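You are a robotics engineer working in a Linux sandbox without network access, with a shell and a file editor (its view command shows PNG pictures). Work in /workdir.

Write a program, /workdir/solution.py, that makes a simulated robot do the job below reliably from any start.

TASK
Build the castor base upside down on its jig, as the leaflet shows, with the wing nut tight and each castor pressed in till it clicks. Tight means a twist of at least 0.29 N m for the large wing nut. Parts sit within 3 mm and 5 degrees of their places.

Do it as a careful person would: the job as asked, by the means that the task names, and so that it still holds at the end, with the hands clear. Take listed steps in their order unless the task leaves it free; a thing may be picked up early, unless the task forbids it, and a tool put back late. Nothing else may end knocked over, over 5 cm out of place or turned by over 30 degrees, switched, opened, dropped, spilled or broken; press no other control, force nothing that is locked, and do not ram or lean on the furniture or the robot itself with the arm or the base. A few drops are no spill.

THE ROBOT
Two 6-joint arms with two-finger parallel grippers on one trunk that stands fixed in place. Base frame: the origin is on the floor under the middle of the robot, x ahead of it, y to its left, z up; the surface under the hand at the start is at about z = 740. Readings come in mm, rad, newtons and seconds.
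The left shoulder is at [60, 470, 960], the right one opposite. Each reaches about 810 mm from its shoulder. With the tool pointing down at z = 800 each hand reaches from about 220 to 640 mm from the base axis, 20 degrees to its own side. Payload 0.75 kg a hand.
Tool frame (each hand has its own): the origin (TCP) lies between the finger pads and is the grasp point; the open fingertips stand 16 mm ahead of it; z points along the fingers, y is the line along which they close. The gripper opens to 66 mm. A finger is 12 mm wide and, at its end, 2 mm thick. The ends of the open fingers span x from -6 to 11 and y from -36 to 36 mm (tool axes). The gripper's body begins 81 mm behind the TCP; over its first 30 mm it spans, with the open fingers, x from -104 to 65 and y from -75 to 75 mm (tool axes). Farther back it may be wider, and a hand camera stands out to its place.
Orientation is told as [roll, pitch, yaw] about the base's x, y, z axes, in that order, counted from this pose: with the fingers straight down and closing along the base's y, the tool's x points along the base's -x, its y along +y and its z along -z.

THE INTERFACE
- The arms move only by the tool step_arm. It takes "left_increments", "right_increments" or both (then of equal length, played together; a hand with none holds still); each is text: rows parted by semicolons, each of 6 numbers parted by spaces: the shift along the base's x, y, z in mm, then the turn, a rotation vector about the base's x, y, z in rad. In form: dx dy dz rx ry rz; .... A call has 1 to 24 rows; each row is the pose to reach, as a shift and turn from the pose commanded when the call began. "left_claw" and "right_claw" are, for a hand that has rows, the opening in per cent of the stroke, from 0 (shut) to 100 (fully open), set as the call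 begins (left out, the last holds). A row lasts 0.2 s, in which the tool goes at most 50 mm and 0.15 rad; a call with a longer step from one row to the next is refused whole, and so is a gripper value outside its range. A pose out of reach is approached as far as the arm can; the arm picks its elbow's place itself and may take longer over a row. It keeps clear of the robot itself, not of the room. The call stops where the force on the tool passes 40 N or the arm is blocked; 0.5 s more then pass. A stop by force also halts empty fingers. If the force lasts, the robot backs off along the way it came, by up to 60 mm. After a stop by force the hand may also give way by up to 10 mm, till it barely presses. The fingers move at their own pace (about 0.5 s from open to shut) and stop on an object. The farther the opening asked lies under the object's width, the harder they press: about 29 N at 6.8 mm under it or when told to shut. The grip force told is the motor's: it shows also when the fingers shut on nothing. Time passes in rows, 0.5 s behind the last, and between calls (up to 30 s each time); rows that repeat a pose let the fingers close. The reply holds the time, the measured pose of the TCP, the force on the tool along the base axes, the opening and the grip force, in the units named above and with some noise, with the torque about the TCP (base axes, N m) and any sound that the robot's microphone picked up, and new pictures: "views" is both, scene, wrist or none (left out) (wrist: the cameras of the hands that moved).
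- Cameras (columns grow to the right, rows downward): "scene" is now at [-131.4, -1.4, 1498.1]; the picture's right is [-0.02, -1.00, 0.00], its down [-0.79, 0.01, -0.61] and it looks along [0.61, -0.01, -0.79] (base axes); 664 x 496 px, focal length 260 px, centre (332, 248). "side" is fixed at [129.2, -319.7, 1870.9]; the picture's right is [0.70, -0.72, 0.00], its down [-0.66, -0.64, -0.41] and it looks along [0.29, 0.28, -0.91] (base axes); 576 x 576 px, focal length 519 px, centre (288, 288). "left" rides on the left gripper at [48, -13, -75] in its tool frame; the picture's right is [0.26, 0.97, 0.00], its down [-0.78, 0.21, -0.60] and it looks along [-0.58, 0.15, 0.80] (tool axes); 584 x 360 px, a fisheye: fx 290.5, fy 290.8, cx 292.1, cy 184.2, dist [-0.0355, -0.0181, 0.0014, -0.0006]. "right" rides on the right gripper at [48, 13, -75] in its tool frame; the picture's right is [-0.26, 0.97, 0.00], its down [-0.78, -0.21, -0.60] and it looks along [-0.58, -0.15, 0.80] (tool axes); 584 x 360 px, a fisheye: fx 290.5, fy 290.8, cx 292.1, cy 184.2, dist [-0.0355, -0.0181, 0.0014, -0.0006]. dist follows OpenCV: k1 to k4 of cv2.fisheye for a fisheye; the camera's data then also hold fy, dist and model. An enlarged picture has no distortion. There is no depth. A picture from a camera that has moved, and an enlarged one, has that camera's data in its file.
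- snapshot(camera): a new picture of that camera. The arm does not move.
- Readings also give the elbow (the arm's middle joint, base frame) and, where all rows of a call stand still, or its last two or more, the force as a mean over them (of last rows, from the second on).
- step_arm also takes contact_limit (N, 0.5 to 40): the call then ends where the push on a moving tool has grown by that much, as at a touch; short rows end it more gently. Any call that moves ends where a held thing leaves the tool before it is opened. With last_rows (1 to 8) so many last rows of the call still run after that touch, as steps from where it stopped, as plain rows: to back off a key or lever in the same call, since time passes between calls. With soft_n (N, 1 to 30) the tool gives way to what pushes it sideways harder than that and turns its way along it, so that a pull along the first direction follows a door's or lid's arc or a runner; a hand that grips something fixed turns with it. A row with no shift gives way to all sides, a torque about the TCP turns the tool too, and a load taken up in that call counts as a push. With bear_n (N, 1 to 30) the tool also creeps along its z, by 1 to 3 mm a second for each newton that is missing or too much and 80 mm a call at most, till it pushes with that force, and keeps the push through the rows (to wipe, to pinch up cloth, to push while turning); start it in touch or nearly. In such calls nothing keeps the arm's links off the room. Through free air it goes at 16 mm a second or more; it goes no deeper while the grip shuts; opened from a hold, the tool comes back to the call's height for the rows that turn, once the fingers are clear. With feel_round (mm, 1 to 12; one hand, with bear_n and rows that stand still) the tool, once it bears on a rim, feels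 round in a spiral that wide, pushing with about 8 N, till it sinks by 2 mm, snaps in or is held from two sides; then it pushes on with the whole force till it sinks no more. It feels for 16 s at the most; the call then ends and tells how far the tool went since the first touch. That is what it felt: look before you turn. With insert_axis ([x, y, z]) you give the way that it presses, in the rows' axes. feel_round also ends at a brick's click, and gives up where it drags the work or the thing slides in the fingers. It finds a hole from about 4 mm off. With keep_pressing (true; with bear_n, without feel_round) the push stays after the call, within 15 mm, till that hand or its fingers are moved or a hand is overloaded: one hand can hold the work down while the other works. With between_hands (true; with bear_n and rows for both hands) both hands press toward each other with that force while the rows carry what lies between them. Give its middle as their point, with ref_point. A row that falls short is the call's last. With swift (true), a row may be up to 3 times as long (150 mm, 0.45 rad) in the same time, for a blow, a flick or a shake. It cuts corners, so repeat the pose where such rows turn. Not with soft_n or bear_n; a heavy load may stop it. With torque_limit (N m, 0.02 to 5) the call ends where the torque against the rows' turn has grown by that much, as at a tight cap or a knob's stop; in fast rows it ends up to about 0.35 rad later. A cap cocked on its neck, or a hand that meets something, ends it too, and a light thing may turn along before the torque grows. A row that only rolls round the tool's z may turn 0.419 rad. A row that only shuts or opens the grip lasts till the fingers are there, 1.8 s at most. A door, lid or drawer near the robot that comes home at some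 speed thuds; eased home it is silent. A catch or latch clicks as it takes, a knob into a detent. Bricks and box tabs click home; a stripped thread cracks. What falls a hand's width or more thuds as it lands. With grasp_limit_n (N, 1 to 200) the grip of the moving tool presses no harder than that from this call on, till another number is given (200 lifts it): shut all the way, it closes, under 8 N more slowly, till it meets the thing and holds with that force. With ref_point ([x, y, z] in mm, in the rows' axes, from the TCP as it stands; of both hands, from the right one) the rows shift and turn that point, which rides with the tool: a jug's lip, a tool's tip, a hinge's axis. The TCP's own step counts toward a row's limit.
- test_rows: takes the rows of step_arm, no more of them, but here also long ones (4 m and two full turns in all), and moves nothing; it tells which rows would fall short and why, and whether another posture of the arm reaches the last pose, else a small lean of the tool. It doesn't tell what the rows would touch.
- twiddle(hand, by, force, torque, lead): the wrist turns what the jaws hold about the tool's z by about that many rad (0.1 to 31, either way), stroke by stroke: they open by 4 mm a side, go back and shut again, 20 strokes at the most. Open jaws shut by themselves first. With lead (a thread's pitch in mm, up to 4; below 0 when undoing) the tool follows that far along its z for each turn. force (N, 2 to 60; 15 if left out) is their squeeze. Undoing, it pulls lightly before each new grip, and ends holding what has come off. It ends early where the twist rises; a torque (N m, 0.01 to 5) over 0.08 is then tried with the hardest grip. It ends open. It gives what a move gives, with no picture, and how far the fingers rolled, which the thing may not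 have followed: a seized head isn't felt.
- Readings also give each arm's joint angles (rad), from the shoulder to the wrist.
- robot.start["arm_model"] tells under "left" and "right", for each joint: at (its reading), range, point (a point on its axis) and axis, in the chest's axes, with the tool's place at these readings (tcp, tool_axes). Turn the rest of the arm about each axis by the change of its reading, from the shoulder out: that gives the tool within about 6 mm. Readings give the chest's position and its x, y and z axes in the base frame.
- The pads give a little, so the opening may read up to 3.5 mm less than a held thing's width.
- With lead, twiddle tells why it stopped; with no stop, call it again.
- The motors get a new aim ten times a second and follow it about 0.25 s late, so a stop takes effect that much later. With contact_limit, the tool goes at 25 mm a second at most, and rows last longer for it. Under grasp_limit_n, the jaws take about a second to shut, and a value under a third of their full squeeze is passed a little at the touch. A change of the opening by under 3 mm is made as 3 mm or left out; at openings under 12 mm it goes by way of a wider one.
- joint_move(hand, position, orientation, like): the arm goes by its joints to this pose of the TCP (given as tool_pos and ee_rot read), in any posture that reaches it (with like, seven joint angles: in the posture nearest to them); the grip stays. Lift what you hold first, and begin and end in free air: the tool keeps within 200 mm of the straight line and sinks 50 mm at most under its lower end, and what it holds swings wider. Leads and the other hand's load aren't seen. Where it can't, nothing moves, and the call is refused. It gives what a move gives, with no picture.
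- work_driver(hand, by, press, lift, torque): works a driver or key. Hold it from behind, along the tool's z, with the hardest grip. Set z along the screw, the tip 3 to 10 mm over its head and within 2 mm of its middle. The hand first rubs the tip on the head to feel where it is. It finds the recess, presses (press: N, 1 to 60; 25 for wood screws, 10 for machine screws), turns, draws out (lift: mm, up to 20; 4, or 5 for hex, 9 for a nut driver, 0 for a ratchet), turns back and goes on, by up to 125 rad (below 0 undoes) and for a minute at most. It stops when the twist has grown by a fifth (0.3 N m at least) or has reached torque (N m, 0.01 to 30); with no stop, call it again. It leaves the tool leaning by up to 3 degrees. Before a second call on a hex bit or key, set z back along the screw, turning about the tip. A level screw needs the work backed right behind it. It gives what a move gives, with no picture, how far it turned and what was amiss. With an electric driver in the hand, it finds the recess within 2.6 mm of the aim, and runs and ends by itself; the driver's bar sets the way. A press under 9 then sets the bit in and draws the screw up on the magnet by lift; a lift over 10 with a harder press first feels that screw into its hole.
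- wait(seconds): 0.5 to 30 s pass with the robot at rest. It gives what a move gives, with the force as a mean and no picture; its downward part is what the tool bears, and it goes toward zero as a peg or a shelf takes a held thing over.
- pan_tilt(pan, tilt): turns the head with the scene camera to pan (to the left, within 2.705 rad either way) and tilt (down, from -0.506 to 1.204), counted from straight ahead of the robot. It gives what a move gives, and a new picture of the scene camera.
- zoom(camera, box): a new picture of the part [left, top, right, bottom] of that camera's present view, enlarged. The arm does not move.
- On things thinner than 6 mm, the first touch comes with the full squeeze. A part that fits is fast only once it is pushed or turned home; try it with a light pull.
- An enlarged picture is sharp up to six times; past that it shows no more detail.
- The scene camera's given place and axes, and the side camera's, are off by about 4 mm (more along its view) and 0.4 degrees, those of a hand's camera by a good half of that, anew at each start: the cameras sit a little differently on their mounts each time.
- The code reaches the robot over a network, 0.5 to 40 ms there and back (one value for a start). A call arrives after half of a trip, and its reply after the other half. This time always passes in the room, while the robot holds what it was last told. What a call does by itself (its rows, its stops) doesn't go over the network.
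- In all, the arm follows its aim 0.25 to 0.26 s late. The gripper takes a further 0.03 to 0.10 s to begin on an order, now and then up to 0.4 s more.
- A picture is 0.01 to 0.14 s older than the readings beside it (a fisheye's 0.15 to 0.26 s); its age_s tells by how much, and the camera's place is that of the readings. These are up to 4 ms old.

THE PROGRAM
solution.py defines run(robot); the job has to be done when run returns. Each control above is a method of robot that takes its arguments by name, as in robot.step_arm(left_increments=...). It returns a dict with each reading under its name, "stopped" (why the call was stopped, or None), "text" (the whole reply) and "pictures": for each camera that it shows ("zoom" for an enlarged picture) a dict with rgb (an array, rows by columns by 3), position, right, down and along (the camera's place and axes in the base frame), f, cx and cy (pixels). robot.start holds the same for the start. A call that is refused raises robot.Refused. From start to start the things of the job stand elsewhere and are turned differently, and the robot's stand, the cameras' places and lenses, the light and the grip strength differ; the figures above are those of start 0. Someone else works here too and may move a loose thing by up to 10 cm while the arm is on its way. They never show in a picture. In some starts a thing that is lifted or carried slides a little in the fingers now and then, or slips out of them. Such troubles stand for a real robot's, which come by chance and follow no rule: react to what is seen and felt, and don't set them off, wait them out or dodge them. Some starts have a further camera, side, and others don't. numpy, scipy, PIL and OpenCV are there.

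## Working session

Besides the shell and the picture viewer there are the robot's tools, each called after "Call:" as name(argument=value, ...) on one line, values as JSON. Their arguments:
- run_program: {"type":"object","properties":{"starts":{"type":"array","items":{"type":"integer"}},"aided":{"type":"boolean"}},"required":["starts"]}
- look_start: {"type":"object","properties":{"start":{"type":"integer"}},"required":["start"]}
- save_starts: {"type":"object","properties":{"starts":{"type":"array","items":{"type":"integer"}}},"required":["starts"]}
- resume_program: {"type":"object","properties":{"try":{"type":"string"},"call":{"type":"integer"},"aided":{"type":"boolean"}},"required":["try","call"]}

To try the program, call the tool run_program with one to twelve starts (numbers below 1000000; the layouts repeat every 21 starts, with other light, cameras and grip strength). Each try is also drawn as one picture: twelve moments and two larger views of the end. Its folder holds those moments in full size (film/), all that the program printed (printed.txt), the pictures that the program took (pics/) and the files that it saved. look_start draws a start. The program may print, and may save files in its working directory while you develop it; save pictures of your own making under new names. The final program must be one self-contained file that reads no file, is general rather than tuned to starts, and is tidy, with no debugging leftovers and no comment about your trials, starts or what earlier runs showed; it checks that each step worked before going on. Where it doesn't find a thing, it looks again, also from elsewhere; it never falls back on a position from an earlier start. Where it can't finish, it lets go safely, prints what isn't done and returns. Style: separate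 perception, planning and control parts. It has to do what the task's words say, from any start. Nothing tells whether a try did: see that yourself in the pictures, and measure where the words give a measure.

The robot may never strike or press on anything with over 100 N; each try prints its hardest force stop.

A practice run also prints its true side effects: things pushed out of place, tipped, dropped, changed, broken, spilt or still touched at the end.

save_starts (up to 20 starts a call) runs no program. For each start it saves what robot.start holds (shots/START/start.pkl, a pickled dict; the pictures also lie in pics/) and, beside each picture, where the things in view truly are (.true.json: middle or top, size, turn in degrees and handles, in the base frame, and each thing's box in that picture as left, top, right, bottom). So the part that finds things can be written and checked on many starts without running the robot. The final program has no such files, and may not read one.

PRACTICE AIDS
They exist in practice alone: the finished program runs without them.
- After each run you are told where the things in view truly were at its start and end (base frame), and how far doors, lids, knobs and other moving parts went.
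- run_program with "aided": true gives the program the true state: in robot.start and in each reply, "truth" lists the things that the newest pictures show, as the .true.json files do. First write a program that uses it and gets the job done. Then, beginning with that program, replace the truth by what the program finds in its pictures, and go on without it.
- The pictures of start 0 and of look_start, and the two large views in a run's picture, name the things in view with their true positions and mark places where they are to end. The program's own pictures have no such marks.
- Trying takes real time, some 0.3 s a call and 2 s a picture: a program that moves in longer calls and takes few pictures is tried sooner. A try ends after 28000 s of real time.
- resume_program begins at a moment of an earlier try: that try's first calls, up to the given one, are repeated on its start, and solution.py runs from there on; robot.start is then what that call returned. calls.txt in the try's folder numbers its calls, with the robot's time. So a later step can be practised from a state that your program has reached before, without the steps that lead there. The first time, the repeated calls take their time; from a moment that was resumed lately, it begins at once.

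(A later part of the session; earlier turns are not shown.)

```bash
cd /workdir; cat src/11_parts.py | sed -n 1,140p; cat dev/li.py; head -c 6000 /tmp/li.txt
```

```text
TABLE = 740.0                               # the work top's height
HUB_TOP, STUD_TOP, JIG_FLOOR, SLOT_FLOOR = 62.0, 89.0, 12.0, 22.0       # above the work top
SLOT_ANGLES = [k * 72 * DEG for k in (0, 1, -1, 2, -2)]


def hub_shape():
    """The hub on its jig. Origin: on the work top under the stud; x: along one slot."""
    hub = Shape(2.5, "hub")
    radius, back, front, wide, neck = 57.9, 33.25, 47.0, 15.93, 8.93
    mouth, gap = math.sqrt(radius ** 2 - neck ** 2), math.asin(neck / radius)
    slot = np.array([(mouth - 2, -neck - 10), (mouth, -neck), (front, -neck), (front, -wide),
                     (back, -wide), (back, wide), (front, wide), (front, neck), (mouth, neck),
                     (mouth - 2, neck + 10)])
    for angle in SLOT_ANGLES:
        corners = slot @ rot(EZ * angle)[:2, :2].T
        hub.outline(corners[1:-1], HUB_TOP, closed=False)
        hub.ring(radius, HUB_TOP, arc=(angle + gap, angle + 72 * DEG - gap))
        hub.upright(*corners[:3], SLOT_FLOOR, HUB_TOP)
        hub.upright(*corners[-3:], SLOT_FLOOR, HUB_TOP)
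    hub.ring(radius, JIG_FLOOR, facing=-1)
    hub.wall(radius, JIG_FLOOR, HUB_TOP)
    hub.drum(radius - 0.5, 0, HUB_TOP, sides=25)
    hub.wall(4.85, HUB_TOP + 1, STUD_TOP - 1.5)
    hub.ring(4.0, STUD_TOP)
    hub.drum(4.9, HUB_TOP, STUD_TOP)
    hub.step = 7.0
    hub.ring(213.7, 21.7)
    hub.ring(172.4, 21.7, outward=-1)
    hub.ring(172.4, JIG_FLOOR, facing=-1, outward=-1)
    hub.ring(215.6, 0, facing=-1)
    return hub


def finger_shape(side):
    """One finger, in the tool's axes, where it stands when the gripper is shut."""
    finger = Shape(1.5)
    near, far, heel, apex, knee, back, ridge = np.array(
        [(8.5, 0.35, 16.65), (-0.95, 0, 15.85), (-22.2, 5.75, -45), (2.3, 1.65, 0),
         (10.35, 5.4, -40), (8.5, 1.9, 16.65), (18.45, 20.15, -30)]) * [1, side, 1]
    for a, b in ((near, far), (far, heel), (apex, knee), (back, ridge)):
        finger.line(a, b, -side * EY, -side * EY)
    root = np.array([(27, 6, -45), (27, 20, -45), (-22, 20, -45), (-1, 2, 16)]) * [1, side, 1]
    finger.solids.append(Solid([near, far, heel, back, ridge, *root]))
    return finger


PAD = np.array([3.8, 0.0, 12.0])            # where the fingers bear on a thing, in the tool's frame
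TIP = np.array([3.8, 0.0, 16.2])
FINGERS = {side: finger_shape(side) for side in (1, -1)}
HUB = hub_shape()


LEG_SEAT, SOCKET, SOCKET_TOP = 122.5, 72.0, 38.4    # a leg's middle from the stud; along and up a leg


def leg_shape():
    """A leg. Origin: the middle of its underside; x: from the T-shaped head to the socket."""
    leg = Shape(2.0, "leg")
    half = [(59, 13.08, 27.6), (-63.03, 18.03, 40), (-63.03, 8.6, 40), (-75.83, 8.6, 40),
            (-75.83, 15.47, 40), (-89, 15.47, 40)]
    corners = np.array(half + [(x, -y, z) for x, y, z in half[::-1]])
    leg.outline(corners[:, :2], corners[:, 2], closed=False)
    leg.outline(corners[:, :2], 3.8, -1, closed=False)
    for k in (1, 4, 5, 6, 7, 10):
        leg.upright(*corners[k - 1:k + 2, :2], 3.8, 40)
    near, far, mirror = np.array([-59.8, 14.7, 39.7]), np.array([56, 10.0, 27.9]), [1, -1, 1]
    for a, b in ((near, far), (near * mirror, far * mirror), (near, near * mirror)):
        leg.line(a, b, EZ, EZ)
    socket = shift(SOCKET, 0, 0)
    leg.ring(16.93, SOCKET_TOP, base=socket)
    leg.ring(9.45, SOCKET_TOP, outward=-1, base=socket)
    leg.ring(16.93, 3.8, -1, base=socket, arc=(-2.3, 2.3))
    leg.wall(16.93, 3.8, SOCKET_TOP, socket)
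    leg.drum(16.93, 0, SOCKET_TOP, socket)
    leg.block((-89, -75.83), (-15.47, 15.47), (0, 40))
    leg.block((-75.83, -63.03), (-8.6, 8.6), (0, 40))
    leg.solids.append(Solid([(x, y * side, z * up) for x, y, z in half[:2]
                             for side in (1, -1) for up in (0, 1)]))
    return leg


STEM, AXLE = 21.3, np.array([14.1, 0.0, 29.0])      # a castor's stem length and its axle's middle


def castor_shape(wheel_edges=True):
    """A castor. Origin: on the stem, under its collar; z: away from the stem's tip; y: the axle."""
    castor = Shape(1.5, "castor")
    castor.wall(5.02, 1.6 - STEM, 0)
    castor.ring(3.4, -STEM, -1)
    castor.ring(5.02, 1.6 - STEM, -1)
    castor.drum(5.02, 1 - STEM, 0, sides=10)
    castor.ring(8.0, 0, -1)
    castor.ring(8.0, 1.7)
    castor.wall(8.4, 2.2, 14)
    castor.drum(8.2, 0, 25, sides=12)
    for side in (1, -1):
        wheel = shift(AXLE) @ turn(EX, -side * math.pi / 2)
        if wheel_edges:
            castor.ring(16.07, 21.2, base=wheel)
            castor.ring(20, 19.56, base=wheel)
            castor.ring(20, 10, -1, base=wheel)
            castor.wall(20, 10, 19.56, wheel)
        castor.ring(22.7, 5.45, base=wheel, arc=sorted((-0.25 * side, 1.6 * side)))
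        castor.drum(20, 10, 19.56, wheel, sides=20)
        castor.drum(20, 19.56, 21.2, wheel, 18.5, sides=12)
    arc = np.linspace(-0.25, 1.8, 8)
    hood = np.r_[np.c_[np.cos(arc), 0 * arc, -np.sin(arc)] * 22.7, [[0, 0, 5]]] + AXLE
    castor.solids.append(Solid(np.r_[hood + 5.45 * EY, hood - 5.45 * EY]))
    return castor


BUSH_TOP, FLANGE = 25.0, 2.7


def bush_shape():
    """A bush. Origin: the middle of its narrow end; z: toward the flange."""
    bush = Shape(1.3, "bush")
    bush.ring(12.5, BUSH_TOP)
    bush.ring(12.5, BUSH_TOP - FLANGE, -1)
    bush.drum(12.5, BUSH_TOP - FLANGE, BUSH_TOP - 1.2, sides=20)        # leaves the chamfer in sight
    bush.ring(6.5, BUSH_TOP, outward=-1)
    bush.ring(5.3, BUSH_TOP - 1.2, outward=-1)
    bush.wall(8.02, 1.8, BUSH_TOP - FLANGE)
    bush.ring(8.02, 1.8, -1)
    bush.ring(5.3, 0, -1, outward=-1)
    bush.drum(8.02, 0.3, BUSH_TOP - FLANGE)
    return bush


def nut_shape():
    """The wing nut. Origin: the middle of its seat; x: along the wings."""
    nut = Shape(1.3, "wing nut")
    nut.ring(11.5, 14.15)
    nut.ring(5.3, 14.15, outward=-1)
    nut.wall(11.5, 0, 14.15)
    nut.ring(11.5, 0, -1)
    nut.drum(11.5, 0, 14.15)
    wing = [(9.6, 2.8), (19.2, 6.2), (24.8, 16), (24, 24.7), (16.4, 24.85), (8, 12.6)]
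    for side in (1, -1):
from lib import *
import re
def nums(s): return np.array(s.split(),float)
for run in sys.argv[1:]:
    lines=open(run+'/notes.txt').read().split('\n'); cur=None; prev=None; slid=False
    for line in lines:
        m=re.match(r'\[(\d+) \d+s\] MOVE \w+ (\w+)',line)
        if m: cur=m[2]; prev=None
        if cur!='leg': continue
        m=re.search(r'grasp (\d+)',line)
        if m: grip=int(m[1])
        if ' slide' in line: slid=True
        m=re.match(r'\[(\d+) \d+s\]\s+look miss \[(.*?)\] rot \[(.*?)\] F \[(.*?)\]',line)
        if m:
            n=int(m[1]); miss,r,F=nums(m[2]),nums(m[3]),nums(m[4])
            rec=dict(n=n,miss=miss,r=r,F=F)
            if prev is not None and prev['miss'][2]>40.6 and prev['miss'][2]<50 and (miss[2]<40.6) and not slid:
                o,v,a=fetch(f'{run}/o/{n:04d}_find_support.pkl'); R=a[2][:3,:3]
                print(run[-10:],n,'g%d'%grip,'dir %4.0f'%(heading(R[:,0])/DEG),'pre',R.T@prev['miss'],R.T@prev['r'],'post',R.T@miss,R.T@r,'F',R.T@F,'IN' if miss[2]<36 else '--',flush=True)
            prev=rec; slid=False
35_start24 101 g17 dir 144 pre [0.18 -0.231 43.2 ] [-0.036 0.221 -0. ] post [1.188 0.246 29.8 ] [-0.081 -0.059 -0.1 ] F [4.178 -1.179 -0.5 ] IN
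35_start24 143 g37 dir 115 pre [0.202 0.198 45.501] [0.042 0.091 -0.1 ] post [0.412 -0.062 28.2 ] [-0.035 -0.315 0.099] F [1.843 -0.3 0.801] IN
35_start24 220 g17 dir 112 pre [0.074 0.215 43.701] [0.354 0.07 0.001] post [0.445 -0.023 30.901] [0.146 -0.169 0.2 ] F [-0.501 0.098 0.299] IN
35_start24 275 g17 dir 143 pre [0.436 0.041 44.701] [-0.101 0.3 -0.1 ] post [-0.136 0.994 37.802] [0.096 0.7 0.202] F [13.129 -1.475 10.121] --
35_start24 288 g17 dir 143 pre [-0.003 -0.485 43.599] [0.12 0.34 -0.1 ] post [-0.53 -1.117 38.499] [0.081 1.06 0.101] F [19.711 -2.631 9.77 ] --
35_start24 363 g43 dir 110 pre [-0.353 -0.105 44.8 ] [-0.608 -0.202 -0. ] post [1.279 0.755 29.3 ] [-0.058 0.127 -0.6 ] F [1.11 0.125 1.101] IN
35_start34 112 g13 dir 144 pre [-0.139 0.02 44.2 ] [-0.339 0.124 0.2 ] post [0.425 0.434 28.6 ] [-0.161 -0.118 0.1 ] F [4.267 -1.092 -0.9 ] IN
35_start34 151 g13 dir 128 pre [-0.408 0.345 42.7 ] [-0. 0. 0.2] post [0.456 0.293 29.3 ] [-0.124 -0.157 0.3 ] F [-0.665 -1.004 -0.199] IN
35_start34 196 g15 dir 135 pre [0.049 0.053 43.9 ] [-0.07 0.071 -0.3 ] post [0.861 -0.126 28.002] [-0.283 -0.142 -0.001] F [-0.001 0.849 0.002] IN
35_start34 239 g13 dir 136 pre [0.038 0.136 42.4 ] [-0.006 -0.424 -0.201] post [0.259 0.083 30.6 ] [-0.205 0.498 0.101] F [-0.928 -0.625 0.498] IN
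35_start34 335 g41 dir 127 pre [0.103 -1.021 45.001] [-0.439 0.085 0.2 ] post [1.43 0.71 28.698] [0. 0. 0.1] F [-1.438 0.097 1.001] IN
35_start39 79 g17 dir 144 pre [0.302 0.267 42. ] [0.348 0.373 -0.3 ] post [0.734 -0.509 29.799] [0.244 0.174 0.2 ] F [5.221 -0.936 0.595] IN
35_start39 128 g17 dir 116 pre [0.587 1.379 40.9 ] [0.219 0.228 -0.3 ] post [1.447 0.416 30.099] [0. 0. 0.] F [3.385 0.822 0.298] IN
35_start39 176 g17 dir 115 pre [0.324 -0.276 42.1 ] [-0.007 0.224 -0.1 ] post [1.246 0.294 30.1 ] [0.23 -0.217 0.4 ] F [1.566 1.479 0.6 ] IN
35_start39 221 g17 dir 144 pre [-0.349 -0.331 44.999] [0.059 -0.08 -0.2 ] post [-4.76 0.284 40.398] [-0.006 1.36 0.103] F [4.613 -0.226 9.202] --
35_start39 292 g17 dir 112 pre [0.216 -0.081 43.9 ] [0.022 0.315 -0.3 ] post [1.652 -0.243 28.699] [0.093 -0.038 0.4 ] F [1.562 0.113 0.599] IN
35_start47 84 g15 dir 143 pre [0.531 0.025 43.5 ] [0.36 0.018 -0.2 ] post [0.339 -0.243 29.5 ] [0.08 0.059 -0.1 ] F [3.358 -0.499 2.098] IN
35_start47 131 g13 dir 128 pre [0.5 0.419 41.7 ] [-0.22 0.043 0.2 ] post [1.13 0.548 27.5 ] [0.061 0.079 -0. ] F [-2.244 -0.289 -0.001] IN
36_start42 118 g13 dir 144 pre [-0.177 0.167 43. ] [-0.221 -0.035 0. ] post [1.248 -0.3 33.4 ] [0.186 1.116 -0.102] F [-3.162 -0.045 0.802] IN
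36_start42 159 g19 dir 74 pre [-0.366 1.189 43.899] [0.384 0.112 -1.3 ] post [1.316 0.104 26.501] [0.316 -0.01 0.5 ] F [0.031 -1.867 0.702] IN
36_start42 238 g13 dir 138 pre [-0.063 -0.113 43.7 ] [0.074 0.067 -0.1 ] post [0.759 0.331 29.001] [-0.141 0.008 0.2 ] F [-0.603 0.669 0.499] IN
36_start42 276 g13 dir 137 pre [0.059 0.342 44.9 ] [0.277 -0.153 -0. ] post [1.363 -0.231 27.999] [0. 0. 0.1] F [-0.068 0.073 -0.7 ] IN
36_start43 131 g19 dir 147 pre [-0.321 -1.78 46.198] [0.232 0.746 -0.799] post [0.231 -0.228 38.1 ] [0.049 1.58 -0.099] F [15.331 -6.402 7.701] --
36_start43 157 g19 dir 149 pre [-0.472 -0.091 43.801] [0.19 0.463 -0.1 ] post [0.944 -0.161 25.999] [-0.241 -0.377 0.4 ] F [8.494 -3.897 -1.712] IN
36_start43 212 g17 dir 112 pre [0.848 0.742 41.401] [-0.353 -0.074 -0.101] post [1.672 0.302 28.203] [0.074 -0.353 0. ] F [3.38 0.907 0.306] IN
36_start43 252 g19 dir 110 pre [0.02 -0.432 44.699] [0.007 0.315 0.701] post [-1.211 -0.611 39.597] [-0.129 4.622 0.008] F [14.69 5.6 8.632] --
36_start43 306 g21 dir 92 pre [-0.738 0.782 44.601] [-0.466 0.817 2.401] post [-5.189 -0.338 40.503] [-0.053 1.204 -1.199] F [5.782 6.868 7.904] --
36_start43 328 g21 dir 93 pre [0.726 0.999 43.302] [0.971 -0.646 0.9 ] post [0.96 -2.792 28.496] [-0.076 0.508 -2.699] F [1.126 0.548 0.601] IN
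36_start43 386 g21 dir 163 pre [0.554 -0.478 44.699] [0.095 0.029 -0.3 ] post [-1.14 1.622 39.802] [0.253 1.227 -0.601] F [12.902 -10.4 8.875] --
36_start49 113 g19 dir 149 pre [-0.314 -2.098 43.897] [0.332 1.013 -1.899] post [-2.071 2.444 40.203] [0.33 1.005 4.001] F [9.63 -4.299 7.097] --
36_start49 139 g19 dir 146 pre [0.065 -0.143 44.1 ] [0.469 0.557 -0.099] post [1.432 -0.725 28.796] [-0.138 0.025 0.6 ] F [8.081 -2.156 0.081] IN
36_start49 187 g19 dir 111 pre [0.219 0.484 43.701] [-0.279 0.109 -0.1 ] post [1.13 0.369 28.801] [0.093 -0.037 0.2 ] F [2.052 1.13 0.602] IN
36_start49 228 g17 dir 115 pre [-0.062 -0.274 44.5 ] [-0.138 0.176 0. ] post [0.682 0.176 29.2 ] [-0.18 0.085 0.4 ] F [-1.543 -1.148 -0.502] IN
36_start49 307 g17 dir 115 pre [-0.309 0.126 44.2 ] [0.072 0.628 -0.1 ] post [1.519 0.714 31.301] [0.036 0.314 0.2 ] F [5.132 2.025 -0.096] IN
36_start49 370 g19 dir 112 pre [-0.352 0.337 43.5 ] [-0.149 0.167 0.5 ] post [1.32 0.425 28.702] [-0.036 0.446 0.2 ] F [3.48 2.48 -0.996] IN
36_start68 98 g15 dir 143 pre [-0.318 -0.131 45.201] [0.023 0.64 0.1 ] post [1.343 0.612 28.998] [0.181 0.259 -0.4 ] F [5.936 -0.947 -0.108] IN
36_start68 214 g15 dir 140 pre [0.042 0.062 43.3 ] [-0.282 0.022 0.2 ] post [0.738 0.647 28.601] [-0.076 -0.065 0.4 ] F [0.772 0.79 0.201] IN
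36_start68 294 g15 dir 140 pre [0.267 -0.371 44.199] [0.088 0.206 -0.2 ] post [1.339 -0.225 30.899] [0.122 0.629 -0.099] F [-3.352 -0.227 1.8 ] IN
36_start68 364 g15 dir 132 pre [-0.29 0.303 44.801] [-0.007 0.141 0.3 ] post [0.175 0.409 30.8 ] [0.053 1.702 0.201] F [0.729 -0.387 0.598] IN
38_start52 109 g19 dir 145 pre [0.369 1.17 43.302] [0.23 -0.328 0.2 ] post [-1.254 1.746 40.303] [0.425 0.786 0.401] F [10.024 -2.63 8.194] --
38_start52 135 g19 dir 146 pre [-0.583 -0.53 44.9 ] [0.409 1.002 -0.499] post [0.454 0.073 37.399] [-0.256 0.915 -0.798] F [20.449 -7.227 12.251] --
38_start52 182 g13 dir -138 pre [0.838 -0.385 43.899] [0.215 -0.061 0.4 ] post [0.905 -0.126 30.5 ] [0.141 0.007 -0.1 ] F 
```

```bash
cd /workdir; tail -c +5900 /tmp/li.txt; cat src/30_kin.py; grep -n "LEG_SEAT" src/*.py
```

```text
r -138 pre [0.838 -0.385 43.899] [0.215 -0.061 0.4 ] post [0.905 -0.126 30.5 ] [0.141 0.007 -0.1 ] F [-0.632 -0.104 0.499] IN
38_start52 212 g19 dir 151 pre [0.412 -0.296 44.199] [0.261 0.148 -0.3 ] post [-0.528 1.364 38.502] [0.064 0.496 -0.1 ] F [20.788 -9.753 11.47 ] --
38_start52 223 g19 dir 151 pre [-0.321 0.02 45.2 ] [-0.038 -0.136 0.2 ] post [-1.399 0.909 39.501] [0.247 5.071 -0.099] F [8.446 -3.175 10.792] --
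38_start52 278 g21 dir 162 pre [-0.6 0.744 45.402] [0.54 0.601 -0.898] post [-1.011 0.727 39.702] [-0.087 2.498 0.206] F [10.028 -8.712 5.979] --
38_start52 341 g21 dir 91 pre [0.098 -0.905 44.902] [-0.197 0.103 -0.501] post [0.008 -1.017 38.402] [-0.385 0.807 -0.102] F [6.041 3.108 10.004] --
38_start52 355 g21 dir 90 pre [0.188 0.235 42.4 ] [-0.1 -0.301 -0.199] post [1.326 0.788 27.901] [0.001 -0.201 -0.299] F [0.499 0.401 0.5 ] IN
38_start52 422 g19 dir 112 pre [-0.006 -0.083 44.1 ] [0.076 0.185 0.4 ] post [1.304 0.238 29.199] [0.072 -0.353 0. ] F [-0.656 -0.812 0.201] IN
38_start53 157 g21 dir 148 pre [-0.855 -2.24 44.598] [-0.085 -0.051 -2.4 ] post [-6.437 0.979 40.301] [0.164 1.048 2.801] F [7.67 -5.212 4.595] --
38_start53 177 g21 dir 147 pre [-0.365 -1.906 46.399] [-0.058 -0.275 -2.1 ] post [0.993 -3.052 28.299] [0.036 0.5 -2.9 ] F [6.66 -4.026 -0.397] IN
38_start53 297 g21 dir 107 pre [-0.257 -0.132 42.5 ] [-0.153 -0.163 0.3 ] post [0.089 -1.071 38.1 ] [-0.297 0.402 -0.4 ] F [8.838 1.632 8.902] --
38_start53 308 g21 dir 107 pre [0.165 0.222 43.2 ] [0.162 -0.153 0.7 ] post [0.128 -0.925 38.001] [-0.486 0.463 -0.001] F [8.109 2.233 7.695] --
38_start53 331 g21 dir 107 pre [-0.1 -0.241 42.9 ] [0.162 -0.154 0. ] post [0.264 -0.776 36.701] [-0.436 0.969 -0.401] F [10.193 3.28 8.399] --
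38_start53 404 g21 dir 111 pre [-0.24 0.005 42.8 ] [-0.163 -0.152 -0.5 ] post [1.624 0.574 29.204] [0.092 -0.035 0.4 ] F [-0.975 -0.592 0.198] IN
38_start53 467 g21 dir 109 pre [-0.241 -0.061 44.5 ] [0.189 -0.064 -0.1 ] post [0.776 -0.183 30.7 ] [-0.252 0.191 0.2 ] F [-0.067 -0.822 0.499] IN
38_start53 548 g21 dir 112 pre [0.043 0.539 45.199] [0.149 -0.167 0.101] post [-0.94 -0.052 39.9 ] [-0.111 0.798 -0.202] F [9.875 1.578 12.398] --
38_start64 134 g19 dir 149 pre [-0.57 -2.194 43.996] [-0.072 0.311 -1.399] post [-5.369 -0.668 40.5 ] [0.193 1.411 -1.698] F [7.46 -3.769 4.991] --
38_start64 145 g19 dir 153 pre [0.086 -1.877 43.096] [-0.145 0.495 -2.499] post [0.033 -1.56 40.397] [0.125 0.409 -2.099] F [-6.714 3.391 -0.184] --
38_start64 153 g19 dir 157 pre [-0.315 -1.431 44.799] [0.454 0.963 -2.399] post [-1.477 -2.031 40.4 ] [0.179 0.844 -1.999] F [7.318 -5.351 4.58 ] --
38_start64 179 g19 dir 163 pre [0.318 -1.063 42.002] [-0.181 0.254 -2.301] post [-3.236 -0.363 40.399] [-0.029 1.136 -2.002] F [4.735 -4.616 5.913] --
38_start64 299 g19 dir 146 pre [-0.122 0.113 46. ] [0.49 0.7 0.199] post [-1.198 -0.984 40.202] [0.375 0.865 -1.001] F [18.885 -6.448 10.271] --
38_start64 320 g19 dir 147 pre [-1.22 -0.516 45.2 ] [0.418 0.275 -2.9 ] post [-4.618 -1.149 40.402] [0.187 1.188 1.602] F [8.215 -3.524 6.588] --
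38_start64 358 g17 dir 110 pre [-0.196 0.027 41. ] [0.069 0.187 0.201] post [-0.872 -0.359 39.698] [0.01 6.392 -0.279] F [4.432 1.324 7.409] --
38_start64 548 g19 dir 115 pre [-0.244 -0.231 47.2 ] [-0.137 0.176 0.2 ] post [1.603 0.225 31.098] [-0.137 0.176 0.5 ] F [-1.652 -0.211 -0.798] IN
38_start70 117 g19 dir 146 pre [-1.068 -0.66 46.301] [0.056 0.638 -0.4 ] post [-4.374 1.594 40.507] [0.308 1.164 0.6 ] F [7.994 -2.984 7.486] --
38_start70 164 g19 dir 152 pre [-0.02 -0.536 44.2 ] [0.09 0.048 -1. ] post [-1.86 2.672 40.297] [0.861 0.922 2.302] F [14.384 -6.882 9.626] --
38_start70 190 g19 dir 153 pre [-0.319 -1.379 45.398] [0.177 0.095 -2.5 ] post [-0.332 -0.026 38.8 ] [0.29 3.401 0.106] F [14.321 -7.209 8.978] --
38_start70 254 g19 dir 155 pre [0.076 1.321 44.705] [0.303 -0.411 0.399] post [-4.526 3.371 40.511] [0.214 1.426 0.205] F [-1.282 2.46 9.108] --
38_start70 275 g19 dir 155 pre [-0.034 -0.049 44.1 ] [0.637 0.292 -0.299] post [1.474 -1.144 29.093] [-0.083 0.18 0.301] F [8.747 -6.893 0.054] IN
38_start70 314 g17 dir 113 pre [-0.065 -0.278 43.1 ] [0.249 0.328 0.301] post [0.996 -0.378 29.801] [0.052 -0.132 0.3 ] F [0.827 0.408 0.102] IN
38_start70 364 g19 dir 111 pre [-0.218 -0.029 45.6 ] [-0.137 0.481 -0.101] post [1.317 -0.294 32.003] [0.121 0.596 0.2 ] F [-0.475 0.717 -0.101] IN
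38_start70 435 g19 dir 115 pre [-0.599 -0.132 43. ] [-0.096 0.266 -0.1 ] post [0.752 -0.775 31.1 ] [-0.133 -0.048 -0.3 ] F [0.952 1.321 0.699] IN


# ======================================================================================
# Planning
# ======================================================================================

class Chain:
    """The kinematics of one arm: waist, shoulder, elbow, forearm roll, wrist pitch and roll.

    Joint angles are always the ones that the motors read; offsets and base say how the arm truly
    stands. The wrist is kept bent to one side, since the arm gets stuck where it is straight.
    Most methods take stacks of angles or poses as well.
    """

    UPPER, FORE, HAND = np.array([59.55, 0.0, 300.0]), 300.0, 199.75
    JOINTS = [0, 1, 3, 4, 5, 6]             # the readings have a seventh, unused, joint
    AXES = np.array([EZ, EY, EY, EZ, EY, EZ])
    CROSS = np.cross(np.eye(3), AXES[:, None])
    SPARE = np.array([0.05, 0.005, 0.25, 0.3, 0.03, 0.12])      # what a plan leaves of each range
    STIFFNESS = np.array([50, 300, 300, 12.5, 115, 8.4])        # N m for each rad
    MASSES = np.array([0.82, 1.12, 0.44])   # kg, as if at the elbow, the wrist and the TCP

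    def __init__(self, model, chest):
        self.shoulder = np.array(chest, float).round() + model["point"][1]
        self.outward = np.sign(self.shoulder[1])
        self.signs = np.where(self.AXES[:, 2] > 0, model["axis"][0][2], 1.0)
        self.stops = np.array(model["range"])[self.JOINTS].T + [[0.004], [-0.004]]
        self.low, self.high = self.stops + [[0.056], [-0.056]]
        self.high[1], self.low[2], self.low[4] = self.stops[1, 1], 0.3, 0.17
        self.offsets, self.base = np.zeros(6), np.eye(4)
        self.strength = 14.0                # the burden (N m) under which the shoulder can just rise

    def links(self, q):
        """The rotation after each joint, and the places of the elbow, the wrist and the TCP."""
        angles = (q * self.signs)[..., None, None]
        own = np.eye(3) + np.sin(angles) * self.CROSS + (1 - np.cos(angles)) * (self.CROSS @ self.CROSS)
        turns = list(itertools.accumulate(np.moveaxis(own, -3, 0), np.matmul))
        elbow = self.shoulder + turns[1] @ self.UPPER
        wrist = elbow + turns[2][..., 2] * self.FORE
        return turns, elbow, wrist, wrist + turns[5][..., 2] * self.HAND

    def reading(self, q):
        """The pose that the robot reads at these joint angles."""
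        turns, _, _, tcp = self.links(q)
        return frame(turns[5], tcp)

    def forward(self, q):
        """The true pose at these joint angles."""
        return self.base @ self.reading(q + self.offsets)

    def jacobian(self, q):
        turns, elbow, wrist, tcp = self.links(q)
        axes = np.einsum("jab,jb->ja", np.array(turns), self.AXES) * self.signs[:, None]
        return np.c_[np.cross(axes, tcp - np.array([self.shoulder] * 2 + [elbow] + [wrist] * 3)), axes].T

    def angles(self, reading):
        """The joint angles, elbow up, at which the robot reads a pose; stretched if it is too far."""
        wrist = reading[..., :3, 3] - reading[..., :3, 2] * self.HAND - self.shoulder
        (x, y, z), upper = np.moveaxis(wrist, -1, 0), norm(self.UPPER)
        cosine = (x * x + y * y + z * z - upper ** 2 - self.FORE ** 2) / (2 * upper * self.FORE)
        bend, crank = np.arccos(np.clip(cosine, -1, 1)), math.atan2(self.UPPER[0], self.UPPER[2])
        waist = np.arctan2(y, x)
        slope = np.arctan2(np.hypot(x, y), z) - np.arctan2(np.sin(bend), upper / self.FORE + np.cos(bend))
        rest = turn(EY, -slope - bend) @ turn(EZ, -waist) @ reading
        return self.signs * np.stack([
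            waist, slope - crank, bend + crank, np.arctan2(rest[..., 1, 2], rest[..., 0, 2]),
            np.arccos(np.clip(rest[..., 2, 2], -1, 1)), np.arctan2(rest[..., 2, 1], -rest[..., 2, 0])], -1)

    def solve(self, pose):
        """The joint angles for a true pose, whether they are within the ranges or not."""
        return self.angles(inverse(self.base) @ pose) - self.offsets

    def allows(self, q, spare=0.0):
        return ((q > self.low + spare) & (q < self.high - spare)).all(-1)

    def burden(self, q, mass):
        """The torque on the shoulder from the weight of the arm and of a mass in its hand."""
        turns, *places = self.links(q)
        levers = ((np.array(places) - self.shoulder) * turns[0][..., 0]).sum(-1)
        return GRAVITY * (self.MASSES + [0, 0, mass]) @ levers

    def reserve(self, q, mass):
        return self.strength - self.burden(q, mass)

    def toward(self, pose, last, mass):
        """The joint angles for a pose, coming from others near them.

        Where a joint is at the end of its range or strength the rest stand in, and the tool leans.
        """
        q, weights = last + wrap(self.solve(pose) - last), np.array([1, 1, 1, 20, 20, 20])
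        low, high = np.minimum(self.low - 0.03, last), np.maximum(np.minimum(self.high + 0.03, self.stops[1]), last)
        low[1] = last[1] if self.reserve(last, mass) < 0 else low[1]
        free = (q >= low) & (q <= high)
        if not free.all():
            q = np.where(free, last, np.clip(q, low, high))
            for _ in range(4):
                slopes = self.jacobian(q) * free * weights[:, None]
                step = np.linalg.lstsq(slopes, difference(pose, self.forward(q)) * weights, rcond=None)[0]
                q = np.clip(q + np.clip(step, -0.3, 0.3), low, high)
        return q

    def strain(self, q, mass=0.0):
        """How ill a posture suits fine work: stretched, twisted, burdened or near the end of a range."""
        room = np.minimum(q - self.low, self.high - q)
        cost = ((np.maximum(1.15 - q[..., 2], 0) / 0.34) ** 2 + (q[..., 3] / 2.2) ** 2
                + (np.maximum(0.7 - q[..., 4], 0) / 0.3) ** 2 + (np.maximum(0.13 - room[..., 1], 0) / 0.07) ** 2
                + ((np.maximum(0.25 - room[..., 4:], 0) / 0.2) ** 2).sum(-1))
        if mass > 0.1:
            cost += np.clip((0.8 - self.reserve(q, mass)) / 0.45, 0, 1.8) ** 2
        return np.where(self.allows(q, self.SPARE), cost, np.inf)
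src/11_parts.py:54:LEG_SEAT, SOCKET, SOCKET_TOP = 122.5, 72.0, 38.4    # a leg's middle from the stud; along and up a leg
src/12_fittings.py:20:    LEG: Fitting(5, shift(LEG_SEAT, 0, SLOT_FLOOR), HUB, 40, -5, 0.5, tip=(-82, 0, 0), spins=1),
```

```bash
cd /workdir; cat dev/n.sh; dev/n.sh runs/038_start64 118 182 "close_view" 230
```

```text
#!/bin/bash
# n.sh run lo hi [extra-exclude]: compact notes
awk -F'[][ ]' -v lo=$2 -v hi=$3 '$2+0>=lo && $2+0<=hi' /workdir/runs/$1/notes.txt | grep -v "${4:-zzzz}" | sed 's/ cpu [0-9.]*//; s/  */ /g; s/\[ /[/g; s/the commanded pose is now.*//; s/ loose .*//' | cut -c1-${5:-190}awk: fatal: cannot open file `/workdir/runs/runs/038_start64/notes.txt' for reading: No such file or directory
```

```bash
cd /workdir; cat dev/dbg.py | head -150
```

```text
LOG=[]
class Proxy:
    def __init__(s,robot,n=0): s._r=robot; s.start=robot.start; s.Refused=robot.Refused; s.n=n; s.t=robot.start.get('t',0); Proxy.me=s; s.last={}; s.peak=0
    def __getattr__(s,name):
        if name.startswith('_'): raise AttributeError(name)
        def call(**k):
            try: r=getattr(s._r,name)(**k)
            except s.Refused as e: LOG.append(dict(name=name,args=k,refused=str(e))); note('REFUSED',name,str(e)[:200]); raise
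            s.n+=1; s.t=r.get('t',s.t)
            keep={a:b for a,b in r.items() if a not in('pictures','arm_model')}
            if 'left_tool_pos' in r: s.last=keep
            if r.get('stopped'): note('STOP',r['stopped'])
            if r.get('heard'): note('HEARD',r['heard'])
            LOG.append(dict(name=name,args=k,reply=keep,n=s.n,where=[f.name for f in traceback.extract_stack() if f.name not in('hook','<lambda>')][-9:-2])); return r
        return call
def note(*a):
    line='[%d %.0fs] '%(Proxy.me.n,Proxy.me.t)+' '.join(('%.2f'%x if isinstance(x,(float,np.floating)) else str(x)) for x in a)
    with open('notes.txt','a') as f: f.write(line+'\n')
def hooked(owner,name):
    def deco(f):
        old=owner[name] if isinstance(owner,dict) else getattr(owner,name)
        def hook(*a,**k): return f(old,*a,**k)
        if isinstance(owner,dict): owner[name]=hook
        else: setattr(owner,name,hook)
    return deco
def force(arm): return np.array(Proxy.me.last[arm.side+'_ft_force'])
DEPTH=[0]; SEEN=[]
@hooked(globals(),'locate')
def _(old,view,shape,poses,spread,covers,reach):
    b=old(view,shape,poses,spread,covers,reach); SEEN.append((b or Body(poses[0],shape=shape),bool(b),poses[0])); return b
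def watch(name):
    @hooked(Observer,name)
    def _(old,o,view,*a):
        top=not DEPTH[0]; n=Proxy.me.n; t=time.process_time()
        if top: os.makedirs('o',exist_ok=True); store((o,view,a),'o/%04d_%s.pkl'%(n,name)); SEEN.clear()
        DEPTH[0]+=1
        try: r=old(o,view,*a)
        finally: DEPTH[0]-=1
        if top:
            if name in('overview','close_view'):
                sc=o.scene; bodies=sc.loose+sc.assembly()+sc.fixtures; im=overlay(view,bodies)
                note(name,'cpu %.1f'%(time.process_time()-t),'turned %.1f'%(sc.turned/DEG),'fitted',len(sc.fitted),'missing',{s.name:c for s,c in sc.missing().items() if c},'loose',[(b.shape.name[:4],*b.centre.round().astype(int).tolist()) for b in sc.loose])
            else:
                view.__dict__.setdefault('found',[]).extend(b for b,_,_ in SEEN)
                if name=='find_nut' and r is not None: view.found.append(Body(o.scene.hub.pose@o.scene.fitted[NUT,0],shape=NUT))
                im=overlay(view,view.found)
                note('   ',name,*['%s %s s%.2f n%d d%s'%(b.shape.name,'' if ok else 'LOST',b.support,b.seen,difference(b.pose,g)*U) for b,ok,g in SEEN],'' if name not in('find_nut','seated_slot','confirm') else r,'cpu %.1f'%(time.process_time()-t))
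                del_found=view.found
            os.makedirs('s',exist_ok=True); cv2.imwrite('s/%04d.jpg'%n,im[...,::-1],[1,88])
        return r
for _n in 'overview close_view refine find_load find_leg find_support seated_slot find_released find_nut confirm'.split(): watch(_n)
@hooked(Job,'step')
def _(old,j):
    os.makedirs('st',exist_ok=True); store(j,'st/%04d.pkl'%Proxy.me.n); pickle.dump(LOG,open('log.pkl','wb'))
    if UNTIL(j): raise KeyboardInterrupt
    try: return old(j)
    except Trouble as e: note('TROUBLE',type(e).__name__,str(e),[f.name for f in traceback.extract_tb(e.__traceback__) if f.name!='hook'][2:]); raise
@hooked(Calibration,'solve')
def _(old,c):
    r=old(c); note('cal',r,c.hub.pose[:3,3]); return r
@hooked(Worker,'carry_out')
def _(old,w,m): note('MOVE',m.arm.side,m.body.shape.name,m.body.centre,'cost %.1f'%m.cost,'staging' if m.staging else ''); old(w,m)
@hooked(Worker,'grasp')
def _(old,w,arm,body,k):
    tool=body.pose@GRIPS[body.shape].poses[k]
    try: old(w,arm,body,k)
    finally: note('  grasp',k,'tilt %.0f'%(180-lean(arm.pose)/DEG),'q',np.array2string(arm.q,precision=2),'miss',difference(tool,arm.pose)*U,'width %.1f of %.1f'%(arm.opening,GRIPS[body.shape].widths[k]),'F',force(arm))
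@hooked(Worker,'release')
def _(old,w,arm,e):
    note('  release',e[:3,3],'off',difference(arm.pose@arm.load.held,e)*U,'tilt %.0f'%(180-lean(arm.pose)/DEG),'q',np.array2string(arm.q,precision=2),'F',force(arm)); return old(w,arm,e)
@hooked(Insertion,'look')
def _(old,s,*a,**k): r=old(s,*a,**k); note('  look miss',s.miss,'rot',difference(s.arm.pose,s.tool(0))[3:]*57.3,'F',force(s.arm),'w %.1f'%s.arm.opening,'m %.0f'%s.arm.margin(s.arm.pose,s.mouth)); return r
@hooked(Arm,'press')
def _(old,arm,goal,point,f):
    try: old(arm,goal,point,f)
    finally: note('  press',f,'tip',apply(arm.pose,point)-apply(goal,point),'rot',difference(arm.pose,goal)[3:]*57.3,'F',force(arm))
@hooked(Worker,'turn_hub')
def _(old,w,a):
    t=w.scene.turned; note('TURN %.0f'%(a/DEG)); old(w,a); note('  turned %.1f -> %.1f'%(wrap(w.scene.turned-t)/DEG,w.scene.turned/DEG))
@hooked(Spanner,'stroke')
def _(old,s,slowly):
    r=old(s,slowly); note('  stroke',slowly,r); return r
@hooked(Insertion,'slide')
def _(old,s,d): note('  slide'); old(s,d)
@hooked(Arm,'sync')
def _(old,arm,q=None):
    p,b=arm.pose,arm.bias/DEG; old(arm,q); note('  sync',arm.side,'moved',difference(arm.pose,p)*U,'bias was',b,'' if q is None else 'miss %s'%(difference(arm.pose,arm.chain.forward(q))*U),'strength %.1f res %.1f'%(arm.chain.strength,arm.reserve),arm.synced)
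@hooked(Worker,'lift')
def _(old,w,arm):
    p=arm.pose; old(w,arm); note('  lift',difference(arm.pose,p)*U,'res %.2f'%arm.reserve)
@hooked(Scene,'adopt')
def _(old,s,b,slot): note('FITTED',b.shape.name,slot); old(s,b,slot)
RESUME=None; UNTIL=lambda j:False
@hooked(Job,'__init__')
def _(old,j,rig):
    if RESUME: j.__dict__.update(fetch(RESUME,Proxy.me).__dict__); AFTER(j)
    else: old(j,rig)
@hooked(Rig,'__init__')
def _(old,r,robot):
    if not RESUME: old(r,robot)
AFTER=lambda j:None
_run=run
def run(robot):
    try: _run(Proxy(robot,int(RESUME[-8:-4]) if RESUME else 0))
    except KeyboardInterrupt: pass
    except Exception: print(traceback.format_exc()[-900:]); note(traceback.format_exc())
    finally: pickle.dump(LOG,open('log.pkl','wb')); note('END')
```

```bash
cd /workdir; dev/n.sh 038_start64 112 200 "close_view" 230
```

```text
[112 140s] grasp 19 tilt 28 q [0.3 0.8 1.38 0.65 0.91 -1.6 ] miss [-0.5 -0. -0.7 0.4 -0.4 0.1] width 34.0 of 34.6 F [-2.3 -0.2 -0.4]
[113 141s] lift [0.9 -2.2 34. -0.8 0.1 0.5] res 2.86
[115 144s] sync left moved [0.7 -1.4 2.3 -0.3 0.2 0.3] bias was [0.2 -0.3 0.3 -0.1 -0.1 0.2] miss [1.1 0.4 4.8 -0.3 -0.5 -0.1] strength 14.0 res 1.7 True
[117 145s] find_load leg s0.78 n238 d[-0.1 0.2 -0.8 0.1 -0.5 -0. ] 
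[117 145s] find_support hub s0.75 n159 d[-0.3 -0.2 0.2 0. -0.1 0.5] 
[117 145s] look miss [1.7 0.6 58.6] rot [-0.2 -0.8 -0.5] F [-3. 2.9 -1.5] w 34.0 m 114
[121 148s] find_load leg s0.78 n237 d[-0.1 0. -0.1 -0.1 -0. -0. ] 
[121 148s] find_support hub s0.75 n135 d[0. -0.4 0.1 0. -0. 1.4] 
[121 148s] look miss [0.6 1.4 43.9] rot [-0.1 -0.2 -1.7] F [-2.6 3.8 -1.5] w 34.0 m 138
[127 152s] find_load leg s0.79 n236 d[-0. -0. -0. -0.1 -0. -0. ] 
[127 152s] find_support hub s0.73 n131 d[-0. 0.1 0.2 -0. 0.1 1.7] 
[127 152s] look miss [0.1 0.6 44.6] rot [-0.7 -0.1 -2.2] F [-1.2 1.1 -1.3] w 34.0 m 137
[132 155s] find_load leg s0.80 n238 d[-0. -0. -0. -0. 0. 0.] 
[132 155s] find_support hub s0.70 n144 d[-0. -0. 0.2 0.1 -0. 1.6] 
[132 155s] look miss [1.6 1.5 44. ] rot [-0.1 -0.3 -1.4] F [-0.8 2.3 -1.6] w 34.0 m 137
[134 157s] find_load leg s0.79 n237 d[0. -0. -0.1 -0.1 -0.1 0. ] 
[134 157s] find_support hub s0.70 n135 d[-0. 0.1 -0.2 0.1 0.1 1.7] 
[134 157s] look miss [4.9 -2.3 40.5] rot [-0.9 -1.1 -1.7] F [-4.4 7.1 5. ] w 34.0 m 138
[139 160s] find_load leg s0.79 n236 d[0. -0. -0. 0. 0. 0.] 
[139 160s] find_support hub s0.71 n132 d[0.1 -0.1 -0.3 -0. -0. 2.4] 
[139 160s] look miss [0.8 1.6 43.1] rot [-0.1 -0.5 -2.5] F [3.5 -4.5 -1.9] w 34.0 m 142
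[145 164s] find_load leg s0.77 n236 d[0.2 -0.2 -0.4 -0.3 -0.4 0.1] 
[145 164s] find_support hub s0.68 n130 d[-0. -0. -0.1 0.1 0.1 2. ] 
[145 164s] look miss [0.7 1.3 40.4] rot [-0.3 -0.3 -2.1] F [4.4 -6.1 -0.2] w 34.0 m 147
[151 168s] find_load leg s0.80 n235 d[0. -0. -0.1 -0. -0.1 0. ] 
[151 168s] find_support hub s0.71 n134 d[-0. 0. 0.3 -0.1 -0. 2.1] 
[151 168s] look miss [0.9 1.1 44.8] rot [-0.8 -0.7 -2.4] F [0.9 -1.3 -3. ] w 34.0 m 139
[153 170s] find_load leg s0.79 n235 d[-0. -0. -0.1 -0.1 -0.1 -0. ] 
[153 170s] find_support hub s0.71 n134 d[-0.1 0.4 -0. -0. -0.1 2.1] 
[153 170s] look miss [2.2 1.2 40.4] rot [-0.5 -0.7 -2. ] F [-4.6 7.8 4.6] w 34.0 m 143
[153 170s] slide
[155 172s] find_load leg s0.78 n236 d[0.1 -0. -0. 0. -0. 0. ] 
[155 172s] find_support hub s0.68 n140 d[-0.1 -0.1 0.1 -0.1 -0. 2.4] 
[155 172s] look miss [4.5 -1.3 40.4] rot [-0.4 -0.8 -2.2] F [-3. 4.9 3.6] w 34.0 m 140
[155 172s] slide
[157 175s] find_load leg s0.78 n237 d[0. -0. -0.1 -0. -0.1 0. ] 
[157 175s] find_support hub s0.70 n130 d[0.4 0.8 -0.4 0.1 -0. 2.5] 
[157 175s] look miss [1.7 -1.6 40.8] rot [-0.4 -0.7 -2.6] F [1.5 -2.7 -2. ] w 34.0 m 143
[165 180s] find_load leg s0.79 n236 d[0. -0.1 -0.1 -0.1 -0.1 -0. ] 
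[165 180s] find_support hub s0.67 n134 d[-0.3 0.2 0.3 -0.2 -0.1 2.1] 
[165 180s] look miss [0.5 1.2 43. ] rot [0.1 0.1 -2.1] F [3.9 -6. -2. ] w 34.0 m 142
[171 184s] find_load leg s0.78 n236 d[-0. -0. -0. -0.1 -0. -0. ] 
[171 184s] find_support hub s0.69 n136 d[0.2 -1.3 0.4 0.1 0. -4.9] 
[171 184s] look miss [-0.9 -2.7 43.7] rot [-1.1 -0.7 4.5] F [2.8 -6.1 -1.6] w 34.0 m 143
[177 188s] find_load leg s0.77 n236 d[0.1 -0. -0.1 -0. -0.1 -0. ] 
[177 188s] find_support hub s0.72 n128 d[-0.3 1. -0.4 -0.1 0. 2.3] 
[177 188s] look miss [-0. 1.2 42. ] rot [0.1 -0.3 -2.3] F [1.3 -1.2 -3.4] w 34.0 m 145
[179 190s] find_load leg s0.77 n236 d[0.1 -0. -0.2 -0. -0.2 0. ] 
[179 190s] find_support hub s0.67 n132 d[-0.3 0.4 0.1 -0.1 0. 1.9] 
[179 190s] look miss [3.2 -0.5 40.4] rot [-0.3 -1.1 -2. ] F [-3.2 5.8 5.9] w 34.0 m 142
[179 190s] slide
[181 192s] find_load leg s0.78 n237 d[0.1 -0.1 -0.3 -0.2 -0.4 0. ] 
[181 192s] find_support hub s0.69 n139 d[1.4 -2.4 0.3 -0.2 -0.1 -3.6] 
[181 192s] look miss [-1.2 -3.8 40.5] rot [-0.6 -0.8 3.5] F [4.7 -7.5 -0.1] w 34.0 m 149
[181 192s] slide
[183 195s] find_load leg s0.78 n237 d[-0. 0. -0. -0. -0.1 -0. ] 
[183 195s] find_support hub s0.72 n130 d[-0.7 1.9 -0.5 0.4 -0. 1.9] 
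[183 195s] look miss [3.2 -2.5 41. ] rot [-1. -0.6 -2. ] F [4.1 -8.1 -2.2] w 34.0 m 142
[191 200s] find_load leg s0.78 n237 d[0.1 -0. -0.1 -0.1 -0.1 -0. ] 
[191 200s] find_support hub s0.68 n141 d[-0.5 0.7 0. -0.1 -0.1 2. ] 
[191 200s] look miss [0.7 0.5 43.7] rot [0.1 -0.1 -2. ] F [3.8 -4.6 -1.6] w 34.0 m 143
[197 204s] find_load leg s0.79 n237 d[0. -0. 0. 0.1 0. 0. ] 
[197 204s] find_support hub s0.66 n132 d[-0.2 0.3 0. -0.1 0.1 1.6] 
[197 204s] look miss [0.9 -0.3 44.9] rot [-0.8 -0.4 -1.9] F [3.1 -3.7 -2.3] w 34.0 m 141
```

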